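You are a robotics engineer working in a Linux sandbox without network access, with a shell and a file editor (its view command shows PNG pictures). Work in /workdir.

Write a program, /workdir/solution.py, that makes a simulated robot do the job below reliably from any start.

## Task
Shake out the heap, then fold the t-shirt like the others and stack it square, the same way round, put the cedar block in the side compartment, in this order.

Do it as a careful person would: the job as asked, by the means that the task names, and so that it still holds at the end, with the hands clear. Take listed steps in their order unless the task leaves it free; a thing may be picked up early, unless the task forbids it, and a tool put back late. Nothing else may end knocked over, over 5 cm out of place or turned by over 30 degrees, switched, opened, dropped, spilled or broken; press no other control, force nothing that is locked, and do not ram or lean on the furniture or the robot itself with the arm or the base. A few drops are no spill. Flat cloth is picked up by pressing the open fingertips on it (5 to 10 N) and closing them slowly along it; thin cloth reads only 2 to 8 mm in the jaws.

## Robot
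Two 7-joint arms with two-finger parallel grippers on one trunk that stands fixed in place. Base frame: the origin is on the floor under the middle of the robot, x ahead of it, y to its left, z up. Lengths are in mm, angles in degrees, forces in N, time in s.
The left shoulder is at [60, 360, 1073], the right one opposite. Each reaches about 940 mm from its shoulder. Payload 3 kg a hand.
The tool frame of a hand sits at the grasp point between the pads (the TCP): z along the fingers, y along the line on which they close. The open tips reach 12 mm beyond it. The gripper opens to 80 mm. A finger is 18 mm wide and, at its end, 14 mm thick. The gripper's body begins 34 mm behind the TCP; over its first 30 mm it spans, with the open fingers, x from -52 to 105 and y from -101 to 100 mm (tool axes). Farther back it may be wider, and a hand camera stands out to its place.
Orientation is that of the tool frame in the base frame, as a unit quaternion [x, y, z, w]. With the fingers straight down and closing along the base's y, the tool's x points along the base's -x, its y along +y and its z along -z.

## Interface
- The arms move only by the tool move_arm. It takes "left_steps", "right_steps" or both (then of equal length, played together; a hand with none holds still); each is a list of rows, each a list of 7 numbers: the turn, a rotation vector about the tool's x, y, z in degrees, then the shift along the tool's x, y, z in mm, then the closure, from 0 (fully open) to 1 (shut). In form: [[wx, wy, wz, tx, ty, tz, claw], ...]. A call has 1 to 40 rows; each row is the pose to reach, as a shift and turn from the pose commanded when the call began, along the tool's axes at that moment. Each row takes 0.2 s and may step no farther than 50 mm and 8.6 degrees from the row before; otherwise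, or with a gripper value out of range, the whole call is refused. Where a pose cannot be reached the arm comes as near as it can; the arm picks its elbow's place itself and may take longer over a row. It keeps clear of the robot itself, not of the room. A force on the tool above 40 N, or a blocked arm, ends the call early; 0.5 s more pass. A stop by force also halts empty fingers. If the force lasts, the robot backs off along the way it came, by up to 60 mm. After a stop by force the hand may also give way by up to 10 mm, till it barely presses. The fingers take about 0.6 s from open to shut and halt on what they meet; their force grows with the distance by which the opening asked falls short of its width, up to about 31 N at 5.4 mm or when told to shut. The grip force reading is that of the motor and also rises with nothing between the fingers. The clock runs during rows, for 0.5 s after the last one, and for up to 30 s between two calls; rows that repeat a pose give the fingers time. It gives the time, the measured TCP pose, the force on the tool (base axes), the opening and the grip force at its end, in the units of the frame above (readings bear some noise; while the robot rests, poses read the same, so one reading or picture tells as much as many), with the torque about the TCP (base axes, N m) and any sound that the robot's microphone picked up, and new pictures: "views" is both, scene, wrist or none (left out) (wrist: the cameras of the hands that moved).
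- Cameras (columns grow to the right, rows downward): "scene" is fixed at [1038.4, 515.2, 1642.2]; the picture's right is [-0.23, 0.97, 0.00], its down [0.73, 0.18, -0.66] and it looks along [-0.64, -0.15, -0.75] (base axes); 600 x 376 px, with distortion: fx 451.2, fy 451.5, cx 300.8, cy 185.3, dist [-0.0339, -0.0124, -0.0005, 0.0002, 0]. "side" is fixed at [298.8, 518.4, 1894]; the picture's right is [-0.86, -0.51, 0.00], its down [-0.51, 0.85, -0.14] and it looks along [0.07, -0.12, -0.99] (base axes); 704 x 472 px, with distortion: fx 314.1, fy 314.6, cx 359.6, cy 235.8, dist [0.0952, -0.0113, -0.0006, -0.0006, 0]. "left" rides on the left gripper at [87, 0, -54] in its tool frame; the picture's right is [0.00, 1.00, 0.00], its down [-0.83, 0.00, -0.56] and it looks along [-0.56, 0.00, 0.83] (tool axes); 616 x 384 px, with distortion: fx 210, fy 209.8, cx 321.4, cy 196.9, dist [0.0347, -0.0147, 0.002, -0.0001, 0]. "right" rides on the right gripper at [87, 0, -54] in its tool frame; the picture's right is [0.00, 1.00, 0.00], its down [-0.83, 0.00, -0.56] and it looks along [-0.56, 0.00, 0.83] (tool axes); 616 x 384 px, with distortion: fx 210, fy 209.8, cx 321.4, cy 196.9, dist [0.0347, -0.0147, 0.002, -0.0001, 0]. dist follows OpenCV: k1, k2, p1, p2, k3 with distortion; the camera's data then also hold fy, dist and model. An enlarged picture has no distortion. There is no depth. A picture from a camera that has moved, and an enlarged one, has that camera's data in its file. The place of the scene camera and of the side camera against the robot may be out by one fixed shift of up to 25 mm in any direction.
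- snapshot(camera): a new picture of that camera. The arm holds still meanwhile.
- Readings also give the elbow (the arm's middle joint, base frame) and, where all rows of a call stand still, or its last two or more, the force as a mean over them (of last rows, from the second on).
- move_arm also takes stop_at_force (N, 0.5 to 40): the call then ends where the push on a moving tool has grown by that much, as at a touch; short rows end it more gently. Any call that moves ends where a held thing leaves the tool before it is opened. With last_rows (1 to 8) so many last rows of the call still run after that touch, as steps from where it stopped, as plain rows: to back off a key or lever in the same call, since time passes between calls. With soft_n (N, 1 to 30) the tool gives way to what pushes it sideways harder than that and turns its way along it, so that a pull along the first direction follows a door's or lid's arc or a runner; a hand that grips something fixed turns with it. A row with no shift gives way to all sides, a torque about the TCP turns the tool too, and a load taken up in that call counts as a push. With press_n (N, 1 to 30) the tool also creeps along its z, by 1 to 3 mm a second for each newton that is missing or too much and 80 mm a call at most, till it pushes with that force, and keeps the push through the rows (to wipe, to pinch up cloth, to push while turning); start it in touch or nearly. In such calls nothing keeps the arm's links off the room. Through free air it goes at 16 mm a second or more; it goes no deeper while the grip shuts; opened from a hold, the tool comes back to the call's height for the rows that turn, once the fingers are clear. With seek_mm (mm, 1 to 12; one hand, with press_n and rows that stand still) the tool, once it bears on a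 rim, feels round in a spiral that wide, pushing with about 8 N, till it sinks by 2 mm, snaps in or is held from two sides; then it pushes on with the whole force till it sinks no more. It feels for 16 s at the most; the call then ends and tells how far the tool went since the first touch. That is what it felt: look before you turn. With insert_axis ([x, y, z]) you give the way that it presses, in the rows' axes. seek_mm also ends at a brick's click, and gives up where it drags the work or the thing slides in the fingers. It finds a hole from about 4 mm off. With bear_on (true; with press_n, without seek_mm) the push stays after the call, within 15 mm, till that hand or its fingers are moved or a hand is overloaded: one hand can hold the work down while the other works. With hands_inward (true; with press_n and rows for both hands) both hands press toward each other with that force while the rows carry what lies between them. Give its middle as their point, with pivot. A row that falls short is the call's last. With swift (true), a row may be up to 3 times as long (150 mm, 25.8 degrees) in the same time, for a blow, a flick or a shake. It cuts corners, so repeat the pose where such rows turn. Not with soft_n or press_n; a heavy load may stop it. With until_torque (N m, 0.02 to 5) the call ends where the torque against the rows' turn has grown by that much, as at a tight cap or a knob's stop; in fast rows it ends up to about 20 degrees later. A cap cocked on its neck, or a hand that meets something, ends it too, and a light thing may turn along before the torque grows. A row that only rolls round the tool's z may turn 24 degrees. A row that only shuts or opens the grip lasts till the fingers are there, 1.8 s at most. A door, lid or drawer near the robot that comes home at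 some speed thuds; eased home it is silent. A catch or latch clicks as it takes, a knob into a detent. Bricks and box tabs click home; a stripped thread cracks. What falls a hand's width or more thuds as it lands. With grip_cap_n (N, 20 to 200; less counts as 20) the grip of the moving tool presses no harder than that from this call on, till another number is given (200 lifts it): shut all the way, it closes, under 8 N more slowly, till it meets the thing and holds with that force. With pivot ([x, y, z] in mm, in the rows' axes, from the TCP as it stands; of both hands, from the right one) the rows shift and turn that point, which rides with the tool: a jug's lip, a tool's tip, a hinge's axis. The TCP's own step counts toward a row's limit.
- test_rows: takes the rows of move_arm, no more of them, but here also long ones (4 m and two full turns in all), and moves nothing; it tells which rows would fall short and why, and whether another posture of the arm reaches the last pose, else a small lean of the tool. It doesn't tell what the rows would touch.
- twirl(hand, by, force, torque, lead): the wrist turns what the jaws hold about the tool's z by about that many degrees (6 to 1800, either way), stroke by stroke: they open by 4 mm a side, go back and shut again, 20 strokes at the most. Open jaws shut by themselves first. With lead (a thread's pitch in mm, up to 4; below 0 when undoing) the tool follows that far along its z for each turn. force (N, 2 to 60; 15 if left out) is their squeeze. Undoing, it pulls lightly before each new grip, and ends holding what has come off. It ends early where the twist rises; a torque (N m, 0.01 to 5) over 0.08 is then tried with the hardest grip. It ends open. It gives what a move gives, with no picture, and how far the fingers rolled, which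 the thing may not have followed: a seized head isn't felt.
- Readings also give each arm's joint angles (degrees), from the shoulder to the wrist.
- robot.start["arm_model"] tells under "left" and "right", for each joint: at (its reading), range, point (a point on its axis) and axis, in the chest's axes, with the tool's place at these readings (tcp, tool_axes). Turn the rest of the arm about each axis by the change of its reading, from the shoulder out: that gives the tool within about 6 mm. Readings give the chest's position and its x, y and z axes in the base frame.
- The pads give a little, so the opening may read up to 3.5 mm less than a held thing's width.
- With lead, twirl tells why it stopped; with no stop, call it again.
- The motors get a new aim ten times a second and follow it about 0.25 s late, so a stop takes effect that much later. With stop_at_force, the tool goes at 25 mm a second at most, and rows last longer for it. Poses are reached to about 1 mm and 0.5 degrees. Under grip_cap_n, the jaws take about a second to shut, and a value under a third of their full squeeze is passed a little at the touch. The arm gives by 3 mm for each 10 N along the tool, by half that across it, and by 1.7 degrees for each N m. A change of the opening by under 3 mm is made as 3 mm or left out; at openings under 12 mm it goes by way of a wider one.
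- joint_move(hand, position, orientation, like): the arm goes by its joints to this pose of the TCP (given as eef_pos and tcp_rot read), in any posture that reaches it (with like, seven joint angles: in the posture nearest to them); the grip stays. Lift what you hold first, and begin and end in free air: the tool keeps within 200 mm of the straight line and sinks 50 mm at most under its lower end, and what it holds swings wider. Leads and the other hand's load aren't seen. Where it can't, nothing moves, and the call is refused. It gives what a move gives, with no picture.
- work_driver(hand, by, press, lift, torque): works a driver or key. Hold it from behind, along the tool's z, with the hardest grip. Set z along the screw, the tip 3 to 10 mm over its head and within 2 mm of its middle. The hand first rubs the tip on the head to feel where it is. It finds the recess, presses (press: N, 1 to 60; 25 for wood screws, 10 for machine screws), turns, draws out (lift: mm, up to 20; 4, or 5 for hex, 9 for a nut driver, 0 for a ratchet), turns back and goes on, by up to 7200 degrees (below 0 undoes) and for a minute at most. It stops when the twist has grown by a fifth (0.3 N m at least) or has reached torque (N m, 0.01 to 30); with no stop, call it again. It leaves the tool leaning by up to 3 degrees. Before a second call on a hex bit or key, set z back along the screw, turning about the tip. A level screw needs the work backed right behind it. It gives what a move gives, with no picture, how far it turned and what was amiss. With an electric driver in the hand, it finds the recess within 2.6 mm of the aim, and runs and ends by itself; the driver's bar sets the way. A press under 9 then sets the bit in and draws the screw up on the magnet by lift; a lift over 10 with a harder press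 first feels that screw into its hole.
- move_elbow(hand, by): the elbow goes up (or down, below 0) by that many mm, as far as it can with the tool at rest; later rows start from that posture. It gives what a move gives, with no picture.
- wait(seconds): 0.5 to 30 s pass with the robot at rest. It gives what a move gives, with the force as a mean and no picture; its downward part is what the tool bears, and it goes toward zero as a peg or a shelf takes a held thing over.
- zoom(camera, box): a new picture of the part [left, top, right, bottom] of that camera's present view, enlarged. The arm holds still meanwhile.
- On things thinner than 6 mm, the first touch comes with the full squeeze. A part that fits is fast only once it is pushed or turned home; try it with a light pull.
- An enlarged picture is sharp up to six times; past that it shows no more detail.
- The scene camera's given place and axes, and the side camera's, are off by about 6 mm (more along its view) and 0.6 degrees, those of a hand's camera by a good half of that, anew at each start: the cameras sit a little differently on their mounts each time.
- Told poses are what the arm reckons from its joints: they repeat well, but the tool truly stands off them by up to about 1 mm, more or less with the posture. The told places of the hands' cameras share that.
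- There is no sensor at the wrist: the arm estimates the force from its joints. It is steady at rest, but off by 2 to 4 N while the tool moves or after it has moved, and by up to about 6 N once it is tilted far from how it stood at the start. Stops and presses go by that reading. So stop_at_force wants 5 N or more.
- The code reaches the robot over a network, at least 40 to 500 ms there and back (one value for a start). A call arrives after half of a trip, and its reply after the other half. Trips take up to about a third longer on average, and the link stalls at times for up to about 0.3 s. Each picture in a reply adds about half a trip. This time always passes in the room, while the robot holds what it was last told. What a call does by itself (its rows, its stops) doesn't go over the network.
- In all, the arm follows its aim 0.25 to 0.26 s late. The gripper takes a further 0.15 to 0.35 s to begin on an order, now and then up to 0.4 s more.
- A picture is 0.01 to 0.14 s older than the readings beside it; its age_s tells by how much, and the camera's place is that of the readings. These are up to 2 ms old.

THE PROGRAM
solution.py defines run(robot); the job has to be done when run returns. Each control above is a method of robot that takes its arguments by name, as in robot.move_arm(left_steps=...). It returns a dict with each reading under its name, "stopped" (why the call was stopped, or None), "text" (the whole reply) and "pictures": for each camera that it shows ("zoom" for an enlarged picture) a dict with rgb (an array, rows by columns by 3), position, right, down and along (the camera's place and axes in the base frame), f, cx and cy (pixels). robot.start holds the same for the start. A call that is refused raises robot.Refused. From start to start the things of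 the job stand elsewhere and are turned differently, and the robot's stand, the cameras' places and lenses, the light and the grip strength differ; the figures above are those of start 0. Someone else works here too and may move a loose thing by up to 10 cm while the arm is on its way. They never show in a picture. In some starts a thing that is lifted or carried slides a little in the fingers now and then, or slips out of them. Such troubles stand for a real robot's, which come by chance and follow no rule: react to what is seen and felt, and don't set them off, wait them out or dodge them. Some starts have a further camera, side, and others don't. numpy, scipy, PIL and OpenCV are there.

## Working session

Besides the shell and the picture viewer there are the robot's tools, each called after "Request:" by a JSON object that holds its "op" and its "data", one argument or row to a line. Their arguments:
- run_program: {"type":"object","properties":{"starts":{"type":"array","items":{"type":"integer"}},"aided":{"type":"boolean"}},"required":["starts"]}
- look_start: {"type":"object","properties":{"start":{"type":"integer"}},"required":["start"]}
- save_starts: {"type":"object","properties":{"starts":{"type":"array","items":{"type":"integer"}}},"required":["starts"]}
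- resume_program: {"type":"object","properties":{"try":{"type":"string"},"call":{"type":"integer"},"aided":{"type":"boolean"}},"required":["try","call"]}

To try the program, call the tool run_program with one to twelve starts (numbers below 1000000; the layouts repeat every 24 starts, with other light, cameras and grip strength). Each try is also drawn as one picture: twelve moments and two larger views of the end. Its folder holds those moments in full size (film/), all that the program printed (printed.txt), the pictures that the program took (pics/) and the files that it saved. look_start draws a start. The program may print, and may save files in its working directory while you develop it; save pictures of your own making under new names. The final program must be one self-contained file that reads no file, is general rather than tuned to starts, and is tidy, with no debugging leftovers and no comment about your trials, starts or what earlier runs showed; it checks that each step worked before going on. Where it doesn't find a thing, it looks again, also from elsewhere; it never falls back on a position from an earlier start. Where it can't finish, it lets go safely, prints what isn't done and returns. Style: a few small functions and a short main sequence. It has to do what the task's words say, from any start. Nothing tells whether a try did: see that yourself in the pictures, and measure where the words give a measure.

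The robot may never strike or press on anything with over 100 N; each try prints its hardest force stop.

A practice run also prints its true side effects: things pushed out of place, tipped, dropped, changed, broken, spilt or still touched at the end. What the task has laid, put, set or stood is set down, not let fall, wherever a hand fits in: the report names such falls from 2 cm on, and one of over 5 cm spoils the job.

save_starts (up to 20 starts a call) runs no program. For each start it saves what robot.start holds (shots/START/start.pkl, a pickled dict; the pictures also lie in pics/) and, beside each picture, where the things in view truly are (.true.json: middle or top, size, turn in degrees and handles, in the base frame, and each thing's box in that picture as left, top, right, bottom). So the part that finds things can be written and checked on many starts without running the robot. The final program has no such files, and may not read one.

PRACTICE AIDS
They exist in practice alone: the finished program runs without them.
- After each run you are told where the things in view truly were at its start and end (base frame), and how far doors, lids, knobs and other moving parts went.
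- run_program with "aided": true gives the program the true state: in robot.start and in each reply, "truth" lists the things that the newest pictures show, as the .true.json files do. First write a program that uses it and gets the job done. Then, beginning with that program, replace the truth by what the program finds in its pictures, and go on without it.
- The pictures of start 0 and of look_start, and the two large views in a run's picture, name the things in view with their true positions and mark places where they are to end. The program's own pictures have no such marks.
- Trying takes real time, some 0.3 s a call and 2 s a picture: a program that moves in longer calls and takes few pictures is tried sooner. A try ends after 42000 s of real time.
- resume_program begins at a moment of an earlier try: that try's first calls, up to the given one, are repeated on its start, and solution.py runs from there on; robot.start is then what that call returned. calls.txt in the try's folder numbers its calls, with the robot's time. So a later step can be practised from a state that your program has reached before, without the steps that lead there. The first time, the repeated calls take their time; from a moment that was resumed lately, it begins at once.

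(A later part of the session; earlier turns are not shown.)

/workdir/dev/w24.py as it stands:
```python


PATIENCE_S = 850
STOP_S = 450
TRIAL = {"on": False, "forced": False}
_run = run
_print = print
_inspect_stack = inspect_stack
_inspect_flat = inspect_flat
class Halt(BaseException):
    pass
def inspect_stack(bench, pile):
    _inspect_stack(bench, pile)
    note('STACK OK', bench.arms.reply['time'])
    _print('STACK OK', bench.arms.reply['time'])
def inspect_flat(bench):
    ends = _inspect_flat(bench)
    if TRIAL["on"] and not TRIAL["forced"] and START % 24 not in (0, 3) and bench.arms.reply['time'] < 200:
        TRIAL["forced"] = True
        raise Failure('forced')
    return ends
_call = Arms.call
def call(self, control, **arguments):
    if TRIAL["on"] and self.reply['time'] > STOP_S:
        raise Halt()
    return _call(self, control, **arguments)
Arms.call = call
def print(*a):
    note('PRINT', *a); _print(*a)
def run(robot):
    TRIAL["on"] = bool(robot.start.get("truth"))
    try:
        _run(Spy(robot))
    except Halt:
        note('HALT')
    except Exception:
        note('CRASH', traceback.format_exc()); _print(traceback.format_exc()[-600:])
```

```bash
cd /workdir; ls dev; wc -l dev/core.py dev/see.py dev/job.py dev/dbg.py dev/w24.py; for f in core see job; do cp dev/$f.py dev/${f}_024.py; done; cat dev/core.py
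```

```text
core.py
core_014.py
core_016.py
core_018.py
core_019.py
core_023.py
core_old.py
d1.py
d2.py
dbg.py
e1.py
e2.py
e3.py
e4.py
e5.py
e6.py
e7.py
ex.py
g1.py
job.py
job_014.py
job_016.py
job_018.py
job_019.py
job_023.py
kin.py
lib0.py
p1.py
see.py
see_014.py
see_016.py
see_018.py
see_019.py
see_023.py
w.py
w19.py
w20t.py
w23.py
w24.py
  322 dev/core.py
  218 dev/see.py
  749 dev/job.py
   30 dev/dbg.py
   37 dev/w24.py
 1356 total
"""Shake out a t-shirt, fold it, stack it on the pile and put the cedar block away.

Lengths are in mm and angles in degrees, in the base frame; heights count from the table top.
A hand's pose is the vector [x, y, z, yaw, lean_x, lean_y, claw]: yaw is the heading in which its
camera looks, and the lean is the level direction in which its fingers point, times their angle
from straight down. A site is [x, y, heading]; a spot is (ahead, leftward) from a site.
"""
from contextlib import suppress
from itertools import product

import cv2
import numpy as np
from scipy import ndimage
from scipy.spatial.transform import Rotation

TABLE = 780.0
TRAY_HEIGHT, TRAY_FLOOR, TRAY_WALL, COMPARTMENT = 22, 5, 146, 113
PILE_HEIGHT, FOLDED_SIZE = 46, np.array([229, 189])
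BLOCK = (70, 34, 22)
SLEEVE_SPAN, DIAGONAL = 450, 485
STRIP_WIDTH, FOLD_LINE, LAYING = 160, 214, (116, -79)
LIFT_GAP, LIFT_TILT, LIFT_SKEW = 116, 14, -2
STRIP_AREA, TRAY_AREA = ((-190, 214), (-88, 88)), ((-150, 155), (-150, 150))
PATIENCE_S = 850

HANDS = ("left", "right")
SIDE = {"left": 1, "right": -1}
OTHER = {"left": "right", "right": "left"}
SHOULDER = {h: np.array([60.0, 360.0 * SIDE[h], 1073.0]) for h in HANDS}
MIN_SPAN, MAX_SPAN = 240.0, 706.0
ELBOW_OUT = np.array([-1, 0.2, 1, 0, -1, 0.25, 0.7])
CAMERA = np.array([87, 0, -54])
HAND_CORNERS = np.array([[x, y, z] for x, w, z in ((-32, 101, -34), (32, 101, -34), (105, 30, -38), (-52, 25, -34))
                         for y in (-w, w)], float)
OPEN, WIDE, BROAD, PINCH, LOOSE, SHUT = 0.0, 0.15, 0.27, 0.5, 0.7, 1.0


class Failure(Exception):
    """A step did not work."""


# ---------------------------------------------------------------- geometry

def norm(v):
    return np.linalg.norm(v, axis=-1)


def unit(v):
    return np.asarray(v, float) / np.maximum(norm(v), 1e-9)[..., None]


def way(angle):
    return np.stack([np.cos(np.radians(angle)), np.sin(np.radians(angle))], -1)


def heading(v):
    return np.degrees(np.arctan2(v[1], v[0]))


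def wrap(angle, period=360):
    return (angle + period / 2) % period - period / 2


def above(xy, height):
    return np.array([xy[0], xy[1], TABLE + height])


def places(site, spots):
    """Where a list of spots lies, for one site or for many."""
    spots, angle = np.asarray(spots, float), site[..., 2:]
    return site[..., None, :2] + spots[:, :1] * way(angle) + spots[:, 1:] * way(angle + 90)


def place(site, ahead, aside=0):
    return places(site, [(ahead, aside)])[..., 0, :]


def site_at(site, ahead, aside=0, turn=0):
    return np.concatenate([place(site, ahead, aside), site[..., 2:] + turn], -1)


def spots_of(site, points):
    """(ahead, leftward) of a list of points, from one site or from many."""
    offset = points - site[..., None, :2]
    return [(offset * way(site[..., 2:] + turn)).sum(-1) for turn in (0, 90)]


def spot_of(site, point):
    return np.ravel(spots_of(site, point[None, :2]))


def grid(ahead, aside):
    aheads, asides = (np.linspace(*ends, int(np.ptp(ends) / 30) + 2) for ends in (ahead, aside))
    return [(a, b) for a in aheads for b in asides]


def outside(site, ahead, aside, points):
    """How far points lie outside a rectangle of spots."""
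    a, b = spots_of(site, points)
    return np.max([min(ahead) - a, a - max(ahead), min(aside) - b, b - max(aside)], 0)


# ---------------------------------------------------------------- poses

def pose(point, yaw, lean=(0, 0), claw=OPEN):
    return np.array([*point, yaw, *lean, claw], float)


def shifted(q, by=(0, 0, 0), claw=None):
    return pose(q[:3] + by, q[3], q[4:6], q[6] if claw is None else claw)


def rotation(q):
    lean = cv2.Rodrigues(np.radians([q[5], -q[4], 0.0]))[0]
    (c, s) = way(q[3])
    return lean @ np.array([[-c, -s, 0], [-s, c, 0], [0, 0, -1]])


def radius(hand, point):
    return norm(np.asarray(point)[..., :2] - SHOULDER[hand][:2])


def azimuth(hand, point):
    return heading(point[:2] - SHOULDER[hand][:2])


def span(hand, q):
    """Distance from the shoulder to the wrist's middle."""
    fingers = rotation(q)[:, 2]
    flange = q[:3] - 207 * fingers - SHOULDER[hand]
    along = flange @ fingers
    return np.hypot(along, norm(flange - along * fingers) - 88)


def feasible_yaw(hand, point, yaw):
    """The nearest yaw that the last joint allows."""
    out = azimuth(hand, point)
    return out + SIDE[hand] * np.clip(SIDE[hand] * (yaw - out), -180, 90)


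def posture(hand, q):
    """Joint angles that reach about this pose with the elbow straight up."""
    fingers = rotation(q)[:, 2]
    flange = q[:3] - 207 * fingers - SHOULDER[hand]
    tilt = q[4:6] @ unit(flange[:2])
    wrist = np.array([norm(flange[:2]), flange[2]]) - 88 * way(tilt)
    far = np.clip(norm(wrist), 200, 718)
    upper = 75.4 - heading(wrist) - np.degrees(np.arccos((far ** 2 - 47624) / (653.2 * far)))
    elbow = 206.8 - np.degrees(np.arccos((260960 - far ** 2) / 256577))
    return [-SIDE[hand] * heading(flange), upper, 0, elbow, 0, 180 - upper - elbow + tilt,
            SIDE[hand] * (q[3] - azimuth(hand, q))]


def reaching(hand, point, yaw, floor=0, lean=(0, 0)):
    """The holding pose at a point, drawn in if it is too far off.

    It leans outward as far as it must to reach, and to keep the wrist on the arm's own side.
    """
    out, least = way(azimuth(hand, point)), np.clip((40 - SIDE[hand] * point[1]) / 10, 3, 21)
    for pull in range(0, 400, 5):
        for angle in np.arange(least, 45 + (point[2] - TABLE) / 6, 3):
            q = pose(point - [*(out * pull), 0], feasible_yaw(hand, point, yaw), lean + out * angle, SHUT)
            q[2] = max(q[2], TABLE + floor + 8 - (HAND_CORNERS @ rotation(q)[2]).min())
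            if span(hand, q) < MAX_SPAN:
                return q
    raise Failure("a place is out of reach")


def gripping(hand, point, closing, yaw_wish, twist=90, tilts=range(-36, 25, 3)):
    """The pose whose fingertips come down level at a point and close along a heading, give or take a twist."""
    options = []
    for off in range(-twist, twist + 1, 10):
        for yaw in wrap(closing + 90, 180) + off + np.arange(-360, 361, 180):
            for tilt in tilts if abs(feasible_yaw(hand, point, yaw) - yaw) < 10 else ():
                q = pose(point, yaw, way(yaw) * tilt, PINCH)
                strain = max(span(hand, q) - MAX_SPAN, MIN_SPAN - span(hand, q), 0)
                if strain < 12:
                    options.append((2 * abs(off) + abs(tilt) + 0.4 * abs(wrap(yaw - yaw_wish)) + 5 * strain, q))
    if not options:
        raise Failure("a place to grip is out of reach")
    return min(options, key=lambda option: option[0])[1]


def viewing(hand, target, height, yaw=None):
    """The pose whose camera looks at a point from as nearly overhead as the arm reaches."""
    out = way(azimuth(hand, target))
    yaw = azimuth(hand, target) if yaw is None else feasible_yaw(hand, target, yaw)
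    for back in range(int(min(radius(hand, target) - 400, 0)), 900, 15):
        q = pose((0, 0, 0), yaw, out * np.degrees(np.arctan2(back, height)) - 21 * way(yaw))
        q[:3] = target + [*(-out * back), height] - rotation(q) @ CAMERA
        if span(hand, q) < MAX_SPAN - 15:
            return q
    raise Failure("a place is too far off to look at")


# ---------------------------------------------------------------- motion

def rows_between(start, stop, step):
    """Rows from one pose of each hand to another; they are short where a hand comes down near the table."""
    change, shares = stop - start, np.linspace(0, 1, 100)
    size = np.maximum(norm(change[:, :3]), 5.7 * (abs(change[:, 3]) + norm(change[:, 4:6])) * min(step / 30, 1)).max()
    low = np.maximum(TABLE + 75 - start[:, 2] - shares[:, None] * change[:, 2], 0).max(1)
    count = shares * size / step + (np.maximum.accumulate(low) - low[0]) / 25
    rows = start + np.interp(np.linspace(0, count[-1], int(count[-1]) + 2)[1:], count, shares)[:, None, None] * change
    rows[:, :, 6] = stop[:, 6]
    return list(rows)


class Arms:
    """The robot, moved through lists of poses."""

    def __init__(self, robot):
        self.robot, self.reply = robot, robot.start
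        self.claw = dict.fromkeys(HANDS, OPEN)
        self.lens = {h: self.photo(h) for h in HANDS}

    def call(self, control, **arguments):
        try:
            return getattr(self.robot, control)(**arguments)
        except self.robot.Refused as refusal:
            raise Failure(refusal) from None

    def __getitem__(self, hand):
        """The hand's measured pose."""
        point = np.array(self.reply[hand + "_eef_pos"], float)
        axes = Rotation.from_quat(self.reply[hand + "_tcp_rot"]).as_matrix()
        lean = unit(axes[:2, 2]) * np.degrees(np.arctan2(norm(axes[:2, 2]), -axes[2, 2]))
        upright = rotation(pose(point, 0, lean)).T @ axes
        guess = azimuth(hand, point) + SIDE[hand] * self.reply[hand + "_joint angles"][6]
        return pose(point, guess + wrap(-heading(upright[:, 0]) - guess), lean, self.claw[hand])

    def opening(self, hand):
        return self.reply[hand + "_opening"]

    def holds(self, hand, least=0.35):
        return self.claw[hand] == SHUT and self.opening(hand) > least

    def grip(self, hands, claw):
        """Open or shut the fingers and move nothing else."""
        self.reply = self.call("move_arm", **{h + "_steps": [[0, 0, 0, 0, 0, 0, claw]] for h in hands})
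        self.claw.update(dict.fromkeys(hands, claw))

    def play(self, paths, **options):
        """Run equally long lists of up to 40 poses, one a row. Returns why they were stopped, if so."""
        steps = {}
        for hand, path in paths.items():
            now = self[hand]
            axes = rotation(now)
            steps[hand + "_steps"] = [[*Rotation.from_matrix(axes.T @ rotation(q)).as_rotvec(degrees=True).tolist(),
                                       *((q[:3] - now[:3]) @ axes).tolist(), float(q[6])] for q in path]
        self.reply = self.call("move_arm", **steps, **options)
        self.claw.update({hand: path[-1][6] for hand, path in paths.items()})
        return self.reply["stopped"]

    def swing(self, hand, q, elbow_out):
        """Go to a pose by the joints, the elbow swung outward by an angle. Returns whether the hand got there."""
        with suppress(Failure):
            self.reply = self.call("joint_move", hand=hand, position=q[:3].tolist(),
                                   orientation=Rotation.from_matrix(rotation(q)).as_quat().tolist(),
                                   like=(posture(hand, q) + elbow_out * ELBOW_OUT).tolist())
            return norm(self[hand][:3] - q[:3]) < 10
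        return False

    def move(self, goals, step=45.0, **options):
        """Take each hand through its list of poses, all in step. Returns True if a touch ended the move."""
        hands = list(goals)
        stops = np.stack([goals[h] for h in hands], 1)
        if step > 48:
            options["swift"] = True
        parted = False
        for _ in range(6):
            rows, legs = [np.array([self[h] for h in hands])], []
            for leg, stop in enumerate(stops):
                rows += rows_between(rows[-1], stop, step)
                legs += [leg] * (len(rows) - 1 - len(legs))
            turned = np.maximum.accumulate(abs(np.array(rows[1:41]) - rows[0])[:, :, 3].max(1))
            rows = np.array(rows[1:41])[turned < 170]
            stopped = self.play(dict(zip(hands, rows.swapaxes(0, 1))), **options)
            if "other arm" in self.reply["text"] and not parted:
                parted = True
                for hand in (h for h in HANDS if self[h][2] > TABLE + 100):
                    self.swing(hand, self[hand], 35)
            elif stopped:
                if "stop_at_force" in options:
                    return True
                raise Failure(stopped)
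            miss = norm(np.concatenate([rows, stops[-1:]])[:, :, :4] - [self[h][:4] for h in hands]).max(1)
            if miss[-1] < 10 and len(legs) == len(rows):
                return False
            stops = stops[legs[np.argmin(miss[:-1])]:]
        raise Failure("an arm could not get where it was to go")

    def go(self, hand, q, elbow_out=0):
        """Take an empty hand to a pose in free air, by the joints if it has to turn far or to shift its elbow."""
        if self[hand][2] < TABLE + 100:
            self.move({hand: [shifted(self[hand], (0, 0, 100))]})
        joints = self.reply[hand + "_joint angles"]
        by_joints = elbow_out or abs(q[3] - self[hand][3]) > 70 or abs(joints[2] * np.sin(np.radians(joints[1]))) > 12
        if not (by_joints and self.swing(hand, q, elbow_out) and self.claw[hand] == q[6]):
            self.move({hand: [q]}, step=90)

    def let_go(self, hands):
        """Open the fingers a little, and fully once they are clear."""
        self.grip(hands, LOOSE)
        clear = {h: shifted(self[h], (0, 0, 15) - 45 * rotation(self[h])[:, 2]) for h in hands}
        with suppress(Failure):
            self.move({h: [q, shifted(q, (0, 0, 70), OPEN)] for h, q in clear.items()})

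    def photo(self, hand, centre=None, size=0):
        """A picture from a hand's camera, enlarged round a circle if one is given."""
        if centre is None:
            return self.call("snapshot", camera=hand)["pictures"][hand]
        q = self[hand]
        axes = rotation(q)
        camera = dict(self.lens[hand], position=q[:3] + axes @ CAMERA,
                      right=axes[:, 1], down=axes @ [-0.83, 0, -0.56], along=axes @ [-0.56, 0, 0.83])
        pixels = project(camera, [centre + [*(way(a) * size), 0] for a in range(0, 360, 30)])
        frame = np.array(camera["rgb"].shape[1::-1])
        half = frame * np.clip((np.ptp(pixels, axis=0) / frame).max(), 0.17, 1) / 2
        middle = np.clip((pixels.min(0) + pixels.max(0)) / 2, half, frame - half)
        box = np.round([*(middle - half), *(middle + half)]).astype(int).tolist()
        return self.call("zoom", camera=hand, box=box)["pictures"]["zoom"]
```

```bash
cd /workdir; cat dev/see.py
```

```text
# ---------------------------------------------------------------- seeing

def project(picture, points):
    """Pixel places of points in a picture; far outside it for those behind the camera."""
    ray = np.asarray(points, float) - picture["position"]
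    depth = np.maximum(ray @ picture["along"], 1e-3)
    x, y = ray @ picture["right"] / depth, ray @ picture["down"] / depth
    k1, k2, p1, p2 = picture.get("dist", (0, 0, 0, 0))[:4]
    r = np.minimum(x * x + y * y, 3.2)
    gain = 1 + k1 * r + k2 * r * r
    x, y = x * gain + 2 * p1 * x * y + p2 * (r + 2 * x * x), y * gain + p1 * (r + 2 * y * y) + 2 * p2 * x * y
    return np.stack([picture["cx"] + picture["f"] * x, picture["cy"] + picture.get("fy", picture["f"]) * y], -1)


class Plan:
    """A picture seen square from above, on a level plane: columns run along x, rows along y."""

    def __init__(self, picture, centre, half_size, cell=2.0):
        counts = np.int32(np.ones(2) * half_size / cell)
        self.cell = cell
        self.xy = centre[:2] + cell * np.stack(np.meshgrid(*(np.arange(-n, n + 1) for n in counts)), -1)
        pixels = project(picture, np.dstack([self.xy, np.full(self.xy.shape[:2], centre[2])])).astype(np.float32)
        self.seen = ((pixels > 1) & (pixels < np.array(picture["rgb"].shape[1::-1]) - 2)).all(-1)
        self.rgb = np.float32(cv2.remap(picture["rgb"], pixels, None, cv2.INTER_LINEAR, borderMode=cv2.BORDER_REPLICATE))
        red, green, blue = np.moveaxis(cv2.GaussianBlur(self.rgb, (0, 0), 0.8) + 6, -1, 0)
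        self.tint = np.log(green * green / (red * blue))
        self.yellow = self.seen & (self.tint > 0.28) & (red >= green) & (red > 40)
        self.red = self.seen & (self.tint < -0.25) & (red > 1.45 * green)
        self.wood = (self.seen & (abs(self.tint - 0.04) < 0.22) & (red > 55) & (green > 1.02 * blue)
                     & (red > 1.08 * green) & (red < 2 * green))

    def shade(self, scale):
        """Brightness against the surroundings within so many mm."""
        log = np.log(self.rgb.mean(-1) + 6)
        return np.clip(log - cv2.GaussianBlur(log, (0, 0), scale / self.cell), -0.2, 0.2) * self.seen

    def edges(self):
        """How sharply the colour changes, as a share of itself in a mm."""
        log = cv2.GaussianBlur(np.log(self.rgb + 12), (0, 0), 0.7)
        return np.hypot(*np.gradient(log, axis=(0, 1))).max(-1) / self.cell

    def value(self, image, points):
        cells = (points - self.xy[0, 0]) / self.cell
        return ndimage.map_coordinates(image, [cells[..., 1], cells[..., 0]], order=1, mode="nearest")

    def mean(self, image, pattern, reach, angle):
        """The mean of an image round each cell, weighed by pattern(ahead, leftward), which reaches so many mm."""
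        cells = int(reach / self.cell)
        offsets = np.stack(np.meshgrid(*[np.arange(-cells, cells + 1) * self.cell] * 2), -1)
        weights = np.float32(pattern(offsets @ way(angle), offsets @ way(angle + 90)))
        return cv2.filter2D(np.float32(image), -1, weights / np.abs(weights).sum(), borderType=cv2.BORDER_CONSTANT)

    def match(self, score, angles, allowed):
        """The highest of the images score(angle) on the allowed cells, and its site."""
        best = (-np.inf, np.zeros(3))
        for angle in angles:
            scores = np.where(allowed, score(angle), -np.inf)
            at = np.unravel_index(np.argmax(scores), scores.shape)
            if scores[at] > best[0]:
                best = (scores[at], np.array([*self.xy[at], angle]))
        return best


def largest(mask, trim=1):
    """The largest patch of a mask, without specks."""
    labels, _ = ndimage.label(ndimage.binary_opening(mask, iterations=trim))
    return labels == 1 + np.argmax(np.bincount(labels.ravel(), minlength=2)[1:])


def convex_hull(mask):
    if not mask.any():
        raise Failure("the table is not to be seen")
    return cv2.fillConvexPoly(np.zeros(mask.shape, np.uint8), cv2.convexHull(cv2.findNonZero(np.uint8(mask))), 1) > 0


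def bare_wood(plan):
    """Where a picture shows bare table top: smooth wood that is brighter and warmer than the floor."""
    red, wood = plan.rgb[..., 0], plan.wood & (plan.edges() < 0.017)
    if wood.any():
        wood = ndimage.binary_opening(wood & (red > 0.6 * np.percentile(red[wood], 80)), iterations=2)
    labels, _ = ndimage.label(wood)
    size = np.bincount(labels.ravel())
    warmth = np.bincount(labels.ravel(), (wood * (red - plan.rgb[..., 2])).ravel()) / size
    return wood & (warmth > 0.62 * warmth[size > 2000].max())[labels]


def distance_inside(mask, cell):
    return (ndimage.distance_transform_edt(mask) - ndimage.distance_transform_edt(~mask)) * cell


def oblong(points, angle):
    """The site of the smallest rectangle round points, along the side that is nearest to a heading."""
    middle, _, turn = cv2.minAreaRect(np.float32(points))
    return np.array([*middle, angle + wrap(turn - angle, 90)])


def stripe(distance, width):
    """Weights for a stripe against its two sides."""
    return (1 - (distance / width) ** 2) * np.exp(-(distance / width) ** 2 / 2)


def collar_pattern(ahead, aside):
    """The darker, ribbed band of the front neckline, about the middle of the neck."""
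    slope = 104 * aside / 56 ** 2
    return -stripe((ahead + 50 - 52 * (aside / 56) ** 2) / np.hypot(1, slope), 7) * (ahead < -14)


def shirt_pattern(ahead, aside):
    """The body of a flat shirt, collar ahead, against its surroundings; the sleeves may lie anyhow."""
    top = 205 - 0.27 * abs(abs(aside) - 57)
    out = np.max([abs(aside) - 150, -200 - ahead, ahead - top], 0)
    sleeve = (abs(aside) > 150) & (ahead > 35) & (ahead < top)
    return np.where(out < 0, 1, np.where(sleeve, 0.1, -1.5 * (out < 45)))


def tray_pattern(ahead, aside):
    """The tray's bright rim and the wall of its side compartment, which lies ahead."""
    return (stripe(np.maximum(abs(ahead), abs(aside)) - TRAY_WALL, 4)
            + stripe(ahead - 2 * COMPARTMENT + TRAY_WALL, 4) * (abs(aside) < 135))


class Cloth:
    """The shirt as a picture shows it round a place."""

    def __init__(self, picture, centre, size):
        self.plan = plan = Plan(picture, centre, size, 1.5)
        self.mask = ndimage.binary_fill_holes(largest(plan.yellow, 3))
        if self.mask.sum() < 5500:
            raise Failure("the shirt is not where it was")
        edge = max(cv2.findContours(np.uint8(self.mask), cv2.RETR_EXTERNAL, cv2.CHAIN_APPROX_NONE)[0], key=len)[:, 0]
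        self.points, self.outline = plan.xy[self.mask], plan.xy[edge[:, 1], edge[:, 0]]

    def inside(self, point, size=28):
        """A place for the fingers just inside a point of the outline."""
        return self.points[norm(self.points - point) < size].mean(0)

    def neck(self, near):
        """The site between the two peaks of the collar, heading out of the notch that they flank."""
        hull, sites = np.sort(cv2.convexHull(np.float32(self.outline), returnPoints=False).ravel()), []
        for first, last in zip(hull, np.roll(hull, -1)):
            bay = np.roll(self.outline, -first, 0)[:(last - first) % len(self.outline) + 1]
            site = np.array([*(bay[0] + bay[-1]) / 2, heading(bay[-1] - bay[0]) + 90])
            if 65 < norm(bay[-1] - bay[0]) < 140 and spots_of(site, bay)[0].min() < -6 and norm(site[:2] - near) < 75:
                sites.append(site)
        if not sites:
            raise Failure("the collar does not show")
        return min(sites, key=lambda site: norm(site[:2] - near))

    def edges(self, site, stations):
        """How far to the right and left the shirt reaches at some distances ahead of a site."""
        ahead, aside = spots_of(site, self.points)
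        bands = [aside[abs(ahead - station) < 8] for station in stations]
        return np.array([np.percentile(band, (1, 99)) if len(band) else (0, 0) for band in bands])


def front_band(picture, neck):
    """How plainly the deep, dark neckline of a shirt's front shows behind the neck."""
    plan = Plan(picture, above(neck, 6), 120, 1.5)
    log = np.log(plan.rgb.mean(-1) + 6)
    dark = cv2.GaussianBlur(log, (0, 0), 2.7) - cv2.GaussianBlur(log, (0, 0), 0.8)
    arc = way(np.arange(-60, 61, 3))
    scores = [max(np.median(plan.value(dark, places(neck, arc * (-depth, width) + (0, shift))))
               for width in (40, 45, 50, 55) for shift in (-6, 0, 6)) for depth in range(42, 74, 2)]
    note("band", np.int32(1000 * np.array(scores)))
    return max(scores)


def find_collar(picture, near, angles, colour="yellow"):
    """How plainly a front neckline shows near a point, and its site."""
    plan = Plan(picture, near, 130, 1.5)
    image = plan.shade(15) * ndimage.binary_erosion(ndimage.binary_closing(getattr(plan, colour), iterations=3), iterations=4)
    return plan.match(lambda a: plan.mean(image, collar_pattern, 80, a), angles, norm(plan.xy - near[:2]) < 40)


def find_flat_shirt(picture, near):
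    """How well a flat shirt fits what lies round a point, from -1 to 1, and its site."""
    plan = Plan(picture, near, 420, 5)
    image = np.where(largest(plan.yellow), 1, -1)
    return plan.match(lambda a: plan.mean(image, shirt_pattern, 320, a), range(0, 360, 3), norm(plan.xy - near[:2]) < 120)


def find_tray(picture, near, angles):
    """The tray's site, heading for its side compartment."""
    plan = Plan(picture, above(near, TRAY_HEIGHT), 340)
    image = plan.shade(12)
    for _ in range(2):
        score, site = plan.match(lambda a: plan.mean(image, tray_pattern, 230, a), angles, norm(plan.xy - near[:2]) < 150)
        angles = site[2] + np.arange(-2, 2.1, 0.5)
    note("tray", round(score, 3), site)
    if score < 0.04:
        raise Failure("the tray is not where it was")
    return site


def find_pile(picture, tray):
    """The site of the pile's top shirt, heading for its collar."""
    plan = Plan(picture, above(tray, PILE_HEIGHT - 6), 240, 1.5)
    points = plan.xy[largest(plan.red, 3)]
    if len(points) < 9000:
        raise Failure("the pile is not on the tray")
    ends = [oblong(points, tray[2] + turn) for turn in (90, -90)]
    return max(ends, key=lambda end: find_collar(picture, above(place(end, 92), PILE_HEIGHT - 6), [end[2]], "red")[0])


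def find_block(plan, allowed, angles):
    """How much like the block the likest thing is, and its site: a reddish, wooden oblong with an edge all round."""
    edge, redness = np.minimum(plan.edges() * 25, 1), np.clip(-plan.tint, -0.2, 0.15)

    def score(angle):
        def mean(image, zone):
            return plan.mean(image, lambda a, b: zone(a, b, np.maximum(abs(a) - BLOCK[0] / 2, abs(b) - BLOCK[1] / 2)), 55, angle)
        sides = [mean(edge, lambda a, b, out: np.exp(-(out / 2.5) ** 2) * (norm(np.dstack([(a - x) / 30, (b - y) / 14])) < 1))
                 for x, y in ((45, 0), (-45, 0), (0, 17), (0, -17))]
        return ((np.min(sides, 0) + np.mean(sides, 0)) / 2 - 2 * mean(edge + ~plan.wood, lambda a, b, out: out < -6)
                + 3 * (mean(redness, lambda a, b, out: out < -3) - mean(redness, lambda a, b, out: abs(out - 9) < 5)))
    return plan.match(score, angles, allowed & (ndimage.distance_transform_edt(plan.wood) * plan.cell > 9))
```

```bash
cd /workdir; sed -n 1,390p dev/job.py
```

```text
# ---------------------------------------------------------------- the table

class Bench:
    """What is known of the table and the things on it, and the arms that work there.

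    `hanger` is the site of a shoulder of the shirt, heading out of the cloth, or None while none is known.
    """

    def __init__(self, arms, nearer):
        self.arms, self.hanger = arms, None
        self.rest = {h: viewing(h, above((640 - nearer, (400 - nearer) * SIDE[h]), 0), 480, 0) for h in HANDS}
        self.lookouts = {"left": pose(self.rest["left"][:3], 85, 5 * way(85)), "right": viewing("right", above((680, 0), 0), 480, 0)}
        self.look_round()
        self.map_table()
        pile = self.patch("red")
        hand = nearest_hand(pile)
        self.rest[hand] = viewing(hand, above(pile, 0), 440)
        self.photograph(self.rest)
        self.map_table()
        pile = self.patch("red")
        picture = arms.photo(hand, above(pile, TRAY_HEIGHT), 260)
        self.home = self.tray = find_tray(picture, pile, range(0, 360, 3))
        pile = find_pile(picture, self.tray)
        self.pile_spot = (*spot_of(self.tray, pile), wrap(pile[2] - self.tray[2]))
        self.shirt, self.block = self.patch("yellow"), self.likeliest_block()
        self.map_room()
        note("bench", self.home, pile, self.shirt, self.block)

    def photograph(self, poses):
        self.arms.move({h: [q] for h, q in poses.items()}, step=100)
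        self.pictures += [self.arms.photo(h) for h in poses]
        self.plans = [Plan(picture, above((500, 100), 0), (700, 1200), 4) for picture in self.pictures]

    def look_round(self):
        """Take new pictures of the whole table from several places."""
        self.pictures = []
        for hand in reversed(HANDS):
            self.withdraw(hand)
        for poses in (self.rest, self.lookouts):
            self.photograph(poses)

    def map_table(self):
        """Work out where the table top lies and where it is bare."""
        self.plan = self.plans[0]
        self.near = np.minimum(*(radius(h, self.plan.xy) for h in HANDS)) < 950
        self.views = np.sum([plan.seen for plan in self.plans], 0)
        votes = np.sum([bare_wood(plan) for plan in self.plans], 0)
        bare = votes > 0
        heap = max((largest(plan.yellow & self.near, 6) for plan in self.plans), key=np.sum)
        labels, _ = ndimage.label(bare)
        overlap = np.bincount(labels[bare & convex_hull(largest(bare) | heap)], minlength=labels.max() + 1)
        self.bare = bare & ((overlap > 0.2 * np.bincount(labels.ravel())) | (overlap > 1000))[labels]
        agreed = ndimage.binary_opening(self.bare & (votes > self.views / 2), iterations=2)
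        self.inland = distance_inside(convex_hull(agreed), self.plan.cell) + 4

    def patch(self, colour):
        """The middle of the largest patch of a colour on the table within reach."""
        patches = [largest(getattr(plan, colour) & self.near & (self.inland > -100), 6) for plan in self.plans]
        patches = [self.plan.xy[p].mean(0) for p in patches if p.sum() > max(0.6 * max(map(np.sum, patches)), 900)]
        if not patches:
            raise Failure(f"no {colour} shirt is to be seen")
        return np.median(patches, 0)

    def likeliest_block(self):
        finds = []
        for picture in self.pictures:
            plan = Plan(picture, above((600, 100), BLOCK[2]), (400, 800), 3.5)
            allowed = (self.depth(plan.xy) > 10) & (norm(plan.xy - picture["position"][:2]) < 550)
            finds.append(find_block(plan, allowed & (outside(self.tray, *TRAY_AREA, plan.xy) > 12), range(0, 180, 10)))
        note("blocks", *[(round(float(s), 2), site) for s, site in finds])
        return max(finds, key=lambda find: sum(max(s, 0) for s, site in finds if norm(site[:2] - find[1][:2]) < 25) + find[0])[1]

    def map_room(self):
        """Work out how far each place is from the things that stay; the heap and the tray do not count."""
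        xy = self.plan.xy
        heap = np.sum([plan.yellow for plan in self.plans], 0) >= np.maximum(self.views, 1) / 2
        heap = ndimage.binary_dilation(largest(heap & (norm(xy - self.shirt) < 250)), iterations=6)
        taken = (self.inland > 12) & ~self.bare & ~heap & (outside(self.home, *TRAY_AREA, xy) > 30)
        taken = ndimage.binary_opening(taken) | (outside(self.block, (-35, 35), (-17, 17), xy) < 4)
        self.clear = distance_inside(~taken, self.plan.cell)

    def depth(self, points):
        """How far points lie inside the table's edge."""
        return self.plan.value(self.inland, points)

    def room(self, points, tray=True):
        """How far points lie from other things; an overlap counts fourfold."""
        room = self.plan.value(self.clear, points)
        for site in (self.home, self.tray) if tray else ():
            room = np.minimum(room, outside(site, *TRAY_AREA, points))
        return np.minimum(room, 4 * room)

    def leeway(self, hand, points):
        """How far points lie from the other hand's arm at its rest."""
        arm = np.linspace(SHOULDER[OTHER[hand]][:2], self.rest[OTHER[hand]][:2], 7)
        return norm(points[..., None, :] - arm).min(-1)

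    def level(self, point):
        """The height of the cloth at a point: on the table or on the pile."""
        return 8 + PILE_HEIGHT * (outside(self.tray, *TRAY_AREA, point[None, :2])[0] < -15)

    def hindrance(self, hand, points, level):
        """By how much points are too far off, too near the table's edge or too near other things to be gripped."""
        shortfalls = radius(hand, points) - 812, 25 - self.depth(points), 45 - self.room(points, tray=level < TRAY_HEIGHT)
        return np.maximum(shortfalls, 0).max(0)

    def check_clear(self, point, level):
        if self.room(point[None], tray=False)[0] < -20 and level < TRAY_HEIGHT:
            raise Failure("something else stands where the shirt seems to be")

    def pile(self, tray):
        return site_at(tray, *self.pile_spot)

    def withdraw(self, hand):
        if not self.arms.holds(hand) and norm(self.arms[hand][:3] - self.rest[hand][:3]) > 20:
            self.arms.go(hand, self.rest[hand])

    def look(self, point, size, height, hand=None):
        """An enlarged picture of a circle round a point, from above."""
        hand = hand or min(HANDS, key=lambda h: norm(self.rest[h][:2] - point[:2]))
        self.withdraw(OTHER[hand])
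        with suppress(Failure):
            self.arms.go(hand, viewing(hand, above(point, height), max(300, 1.7 * size)))
        return self.arms.photo(hand, above(point, height), size)


def nearest_hand(point):
    return min(HANDS, key=lambda h: radius(h, point))


def study_table(arms):
    for nearer in (0, 60):
        with suppress(Failure):
            return Bench(arms, nearer)
    return Bench(arms, 120)


# ---------------------------------------------------------------- choosing where to work

def best_sites(margins, count=1):
    """The sites that keep all of margins(*sites) widest."""
    random = np.random.default_rng(0)
    sites = random.uniform([250, -800, -180], [950, 900, 180], (4000 * count ** 2, count, 3))
    for spread in 0.8 ** np.arange(16):
        narrowest = np.array([m.reshape(len(sites), -1).min(1) for m in margins(*sites.swapaxes(0, 1))])
        order = np.argsort(np.logaddexp.reduce(-narrowest / 12, 0))[:80]
        best, margin = sites[order[0]], narrowest[:, order[0]]
        sites = np.vstack([sites[order], np.repeat(sites[order], 12, 0) + random.normal(size=(960, count, 3)) * spread * [60, 60, 20]])
    note("site", best.ravel(), np.round(margin).astype(int))
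    return best


def reach(hand, points, limit, least=380):
    """How far points lie within a hand's reach, and not too near either shoulder."""
    return np.min([limit - radius(hand, points), radius(hand, points) - least, radius(OTHER[hand], points) - 235], 0)


def apart(left, right):
    """How far each of two hands at these points keeps to its own side of the other's arm."""
    margins = []
    for hand, own, other in (("left", left, right), ("right", right, left)):
        out, offset = unit(own - SHOULDER[hand][:2]), other - own
        margins.append(SIDE[hand] * (offset[..., 0] * out[..., 1] - offset[..., 1] * out[..., 0])
                       + np.maximum((offset * out).sum(-1), 0))
    return np.minimum(*margins)


def plan_trail(bench, holder, taker, run):
    """Where one hand can draw the shirt out, for itself or the other to take the trailing tip."""
    held_up = taker == "left"

    def margins(site):
        tip, end = places(site, [(10, 0), (50, 0)] if held_up else [(50, 0), (140, 0)]), place(site, run)
        yield from (reach(holder, site[..., :2], 900), reach(holder, end, 900 if held_up else 910), reach(taker, tip, 810))
        yield from (bench.room(places(site, grid((-45, run) if held_up else (0, run + 50), (-70, 70)))), bench.depth(tip) - 50)
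        yield bench.depth(end) + 60 if held_up else 2 * (bench.depth(places(site, [(120, 0), (run, 0)])) - 90)
        yield bench.leeway(holder, places(site, [(0, 0), (150, 0)])) - 220
        if holder == "right":
            yield apart(tip[..., 0, :], end) - 120 if held_up else 55 - 70 * way(site[..., 2])[..., 1]
    return best_sites(margins)[0]


def plan_run_up(bench, hand, site):
    """Where a hand can begin to drag the shirt toward a site: as far off and as straight behind it as there is room."""
    def worth(turn, length):
        entry = site_at(site, 0, turn=turn)
        start, lane = place(entry, -length), places(entry, grid((-length, 0), (-50, 50)))
        room = min(bench.room(lane, tray=False).min(), bench.depth(start[None])[0] - 20,
                   reach(hand, start, 900, 280), bench.leeway(hand, start) - 215, 0)
        return room + (length - abs(turn)) / 10
    turn, length = max(product(range(-60, 61, 20), (0, 50, 100, 150)), key=lambda option: worth(*option))
    note("run-up", turn, length, round(worth(turn, length)))
    return place(site_at(site, 0, turn=turn), -length)


def plan_spread(bench, side, gap, run, cloth, pinches):
    """Where both hands can lay the shirt down along a site, the left one on the given side of it."""
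    def margins(site):
        tracks = {h: places(site, [(0, side * SIDE[h] * gap / 2), (run, side * SIDE[h] * gap / 2)]) for h in HANDS}
        yield from (reach(h, tracks[h], np.array([915, 900 if run < 300 else 865])) for h in HANDS)
        yield from (apart(*tracks.values()) - 120, bench.room(places(site, cloth)), bench.depth(places(site, cloth)) + 60)
        for hand, spot in pinches.items():
            yield from (reach(hand, place(site, *spot), 810), bench.depth(place(site, *spot)) - 45)
    return best_sites(margins)[0]


def tray_margins(bench, tray, strip):
    """The margins of a site for the tray: a free way there, firm support, and the pile within reach of both hands."""
    points = places(tray, grid(*TRAY_AREA))
    for share in (0, 0.25, 0.5, 0.75):
        on_its_way = points + share * (places(bench.home, grid(*TRAY_AREA)) - points)
        yield np.minimum(bench.room(on_its_way, tray=False), 2 * outside(strip, *STRIP_AREA, on_its_way))
    yield 2 * outside(tray, *TRAY_AREA, places(strip, grid(*STRIP_AREA)))
    yield from (3 * (bench.depth(tray[..., :2]) - 68), 3 * (70 - abs(wrap(tray[..., 2] - bench.home[2]))))
    yield reach(nearest_hand(bench.home), place(tray, TRAY_WALL), 780, 255)
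    laying = {h: places(bench.pile(tray), [(ahead, SIDE[h] * LIFT_GAP / 2) for ahead in LAYING]) for h in HANDS}
    yield from (reach(h, laying[h], np.array([925, 900]), 315) for h in HANDS)
    yield apart(*laying.values()) - 30


def plan_strip(bench):
    """Where to fold the strip, so that the tray can come near enough to take it."""
    def margins(strip, tray):
        points = places(strip, grid(*STRIP_AREA))
        yield from (bench.room(points), (bench.depth(points) + 110) / 2.5)
        yield 2 * (bench.depth(places(strip, [(-20, -70), (-20, 70), (200, -55), (200, 55)])) - 25)
        folding = {h: places(strip, [(16 + 195 * SIDE[h], aside) for aside in (85, -110)]) for h in HANDS}
        lifting = {h: place(strip, 0, 103 * SIDE[h]) for h in HANDS}
        for h in HANDS:
            yield from (reach(h, folding[h], np.array([870, 922]), 330), 1.5 * reach(h, lifting[h], 795))
        yield from (apart(*folding.values()) - 90, apart(*lifting.values()) - 80)
        yield from tray_margins(bench, tray, strip)
    return best_sites(margins, 2)[0]


# ---------------------------------------------------------------- handling cloth

def pinch(arms, poses, thickness=1.5, elbow_out=0):
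    """Press the open fingertips on cloth and close them along it; once more, wider, if they catch less than a thickness."""
    for hand, q in poses.items():
        arms.go(hand, shifted(q, -130 * rotation(q)[:, 2]), elbow_out)
    for push, least in ((8, thickness), (10, 0.6)):
        arms.move({h: [q] for h, q in poses.items()}, step=35)
        if any(arms[h][2] > q[2] + 7 for h, q in poses.items()):
            raise Failure("a finger came down on something hard")
        shares = [0, *np.linspace(0, 1, round(11 - 10 * min(q[6] for q in poses.values()))), 1]
        if arms.play({h: [shifted(arms[h], (*way(q[3]) * 0.6 * (row % 2), 0), np.interp(share, (0, 1), (q[6], SHUT)))
                          for row, share in enumerate(shares)] for h, q in poses.items()}, press_n=push):
            arms.grip(poses, SHUT)
        poses = {h: shifted(q, claw=max(q[6] - 0.12, OPEN)) for h, q in poses.items() if not arms.holds(h, least)}
        if not poses:
            return
        arms.grip(poses, float(min(q[6] for q in poses.values())))
    raise Failure("the fingers caught no cloth")


def check_hold(arms, hands):
    if not all(arms.holds(h) for h in hands):
        raise Failure("the shirt slipped from the fingers")


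def shake(arms, hands):
    arms.move({h: [shifted(arms[h], (0, 0, -90 * low)) for low in (1, 1, 0, 0) * 2] for h in hands}, step=100)
    check_hold(arms, hands)


def held_line(arms):
    """The middle between the hands, the heading from the right one to the left one, and their distance."""
    left, right = arms["left"][:3], arms["right"][:3]
    return (left + right)[:2] / 2, heading(left - right), norm(left - right)


def carry(arms, stops, across, gap, floor=0, tilt=0, **options):
    """Move both hands through (middle, height) stops, a gap apart along the heading `across`."""
    here, now, _ = held_line(arms)
    turn = wrap(across - now)
    height = (arms["left"][2] + arms["right"][2]) / 2 - TABLE
    shares = np.linspace(0, 1, int(abs(turn) / 20) + 2)[1:]
    stops = ([(here + s * (stops[0][0] - here), height + s * (stops[0][1] - height), s * turn) for s in shares]
             + [(middle, height, turn) for middle, height in stops[1:]])
    goals = {h: [] for h in HANDS}
    for middle, height, turned in stops:
        outward = {h: SIDE[h] * way(now + turned) for h in HANDS}
        for _ in range(3):
            points = {h: above(middle + outward[h] * gap / 2, height) for h in HANDS}
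            poses = {h: reaching(h, points[h], arms[h][3] + turned, floor, -tilt * outward[h]) for h in HANDS}
            middle = middle + sum(poses[h][:2] - points[h][:2] for h in HANDS)
        for h in HANDS:
            goals[h].append(poses[h])
    arms.move(goals, **options)
    check_hold(arms, HANDS)


def hang_out(arms, middle, across, height, shortest, longest):
    """Raise what both hands hold, bring it over a place, pull it taut and shake it. Returns its taut length."""
    here, now, gap = held_line(arms)
    gap, length = min(gap, longest - 40) - 10, 0
    carry(arms, [(here, height)], now, gap)
    carry(arms, [(middle, height)], across, gap)
    for _ in range(4):
        carry(arms, [(middle, height)], across, longest, stop_at_force=6)
        before, length = length, held_line(arms)[2]
        note("taut", round(gap), round(length))
        carry(arms, [(middle, height)], across, length - 10)
        if not before + 8 < length < shortest:
            break
    shake(arms, HANDS)
    return length


def lay_down(arms, site, hang, low):
    """Lay what hangs between both hands down along a site, its lower edge first."""
    _, across, gap = held_line(arms)
    carry(arms, [(site[:2], hang + 10)] + [(site[:2], hang)] * 2 + [(place(site, hang - low), low)], across, gap - 5, step=35)


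def trail(bench, hand, taker, hang, stops, twist=None):
    """Lift the shirt with one hand, shake it, and drag it from a height through (ahead, height) stops.

    Its lowest tip trails behind. `twist` is the hand's yaw against the drag. Returns the site that the stops count from.
    """
    arms, run = bench.arms, stops[-1][0]
    site = plan_trail(bench, hand, taker, run)
    start, yaw = plan_run_up(bench, hand, site), azimuth(hand, site)
    if twist is not None:
        yaw += wrap(site[2] + twist - yaw + 45 * SIDE[hand]) - 45 * SIDE[hand]
    bench.withdraw(OTHER[hand])
    arms.move({hand: [reaching(hand, above(arms[hand], 570), arms[hand][3])]})
    shake(arms, [hand])
    arms.move({hand: [reaching(hand, above(start, height), yaw) for height in (565, hang, hang)]})
    bench.shirt = place(site, 0.7 * run)
    arms.move({hand: [reaching(hand, above(place(site, ahead), height), yaw) for ahead, height in stops]}, step=40)
    check_hold(arms, [hand])
    return site


def put_down(bench, hand, hang=470):
    """Shake the shirt with the hand that holds it, drag it straight and let go. Returns the site of its lowest tip."""
    site = trail(bench, hand, "right", hang, [(150, hang - 80), (350, max(hang - 215, 30)), (350, 30)])
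    bench.arms.let_go([hand])
    return site_at(site, 120, turn=180)


def take_edge(bench, hand, site, lane=200, from_neck=0):
    """Pinch the shirt just inside its foremost point in a lane along a site; farther in if that catches nothing.

    With `from_neck`, the lane runs that far to the left of the neck, if the collar shows.
    """
    level = bench.level(site)
    for size in (32, 55):
        cloth = Cloth(bench.look(site, 200, level, hand), above(site, level), 300)
        bench.shirt = cloth.points.mean(0)
        ahead, aside = spots_of(site, cloth.outline)
        if from_neck:
            with suppress(Failure):
                aside -= spot_of(site, cloth.neck(place(site, -15, -from_neck)))[1] + from_neck
        edge = cloth.outline[np.argmax(ahead - 2 * np.maximum(abs(aside) - lane, 0) - 3 * bench.hindrance(hand, cloth.outline, level))]
        point = cloth.inside(edge, size)
        note("tip", hand, point, size, bench.hindrance(hand, edge[None], level))
        bench.check_clear(point, level)
        out = azimuth(hand, point)
        closing = 90 + (out if size < 40 else heading(edge - point))
        with suppress(Failure):
            return pinch(bench.arms, {hand: gripping(hand, above(point, level + 16), closing, out)})
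    raise Failure("the edge of the shirt could not be picked up")


def hand_for(point):
    return "right" if radius("right", point) < 800 else nearest_hand(point)


def locate_shirt(bench):
    """The points that the shirt covers, seen from above it."""
    for _ in range(4):
        level, before = bench.level(bench.shirt) + 17, bench.shirt
        try:
            points = Cloth(bench.look(before, 300, level, hand_for(before)), above(before, level), 420).points
        except Failure:
            bench.look_round()
            bench.shirt = bench.patch("yellow")
            continue
        bench.shirt = points.mean(0)
        if norm(before - bench.shirt) < 150:
            return points
    raise Failure("the shirt does not stay where it is seen")


def grab_heap(bench):
```

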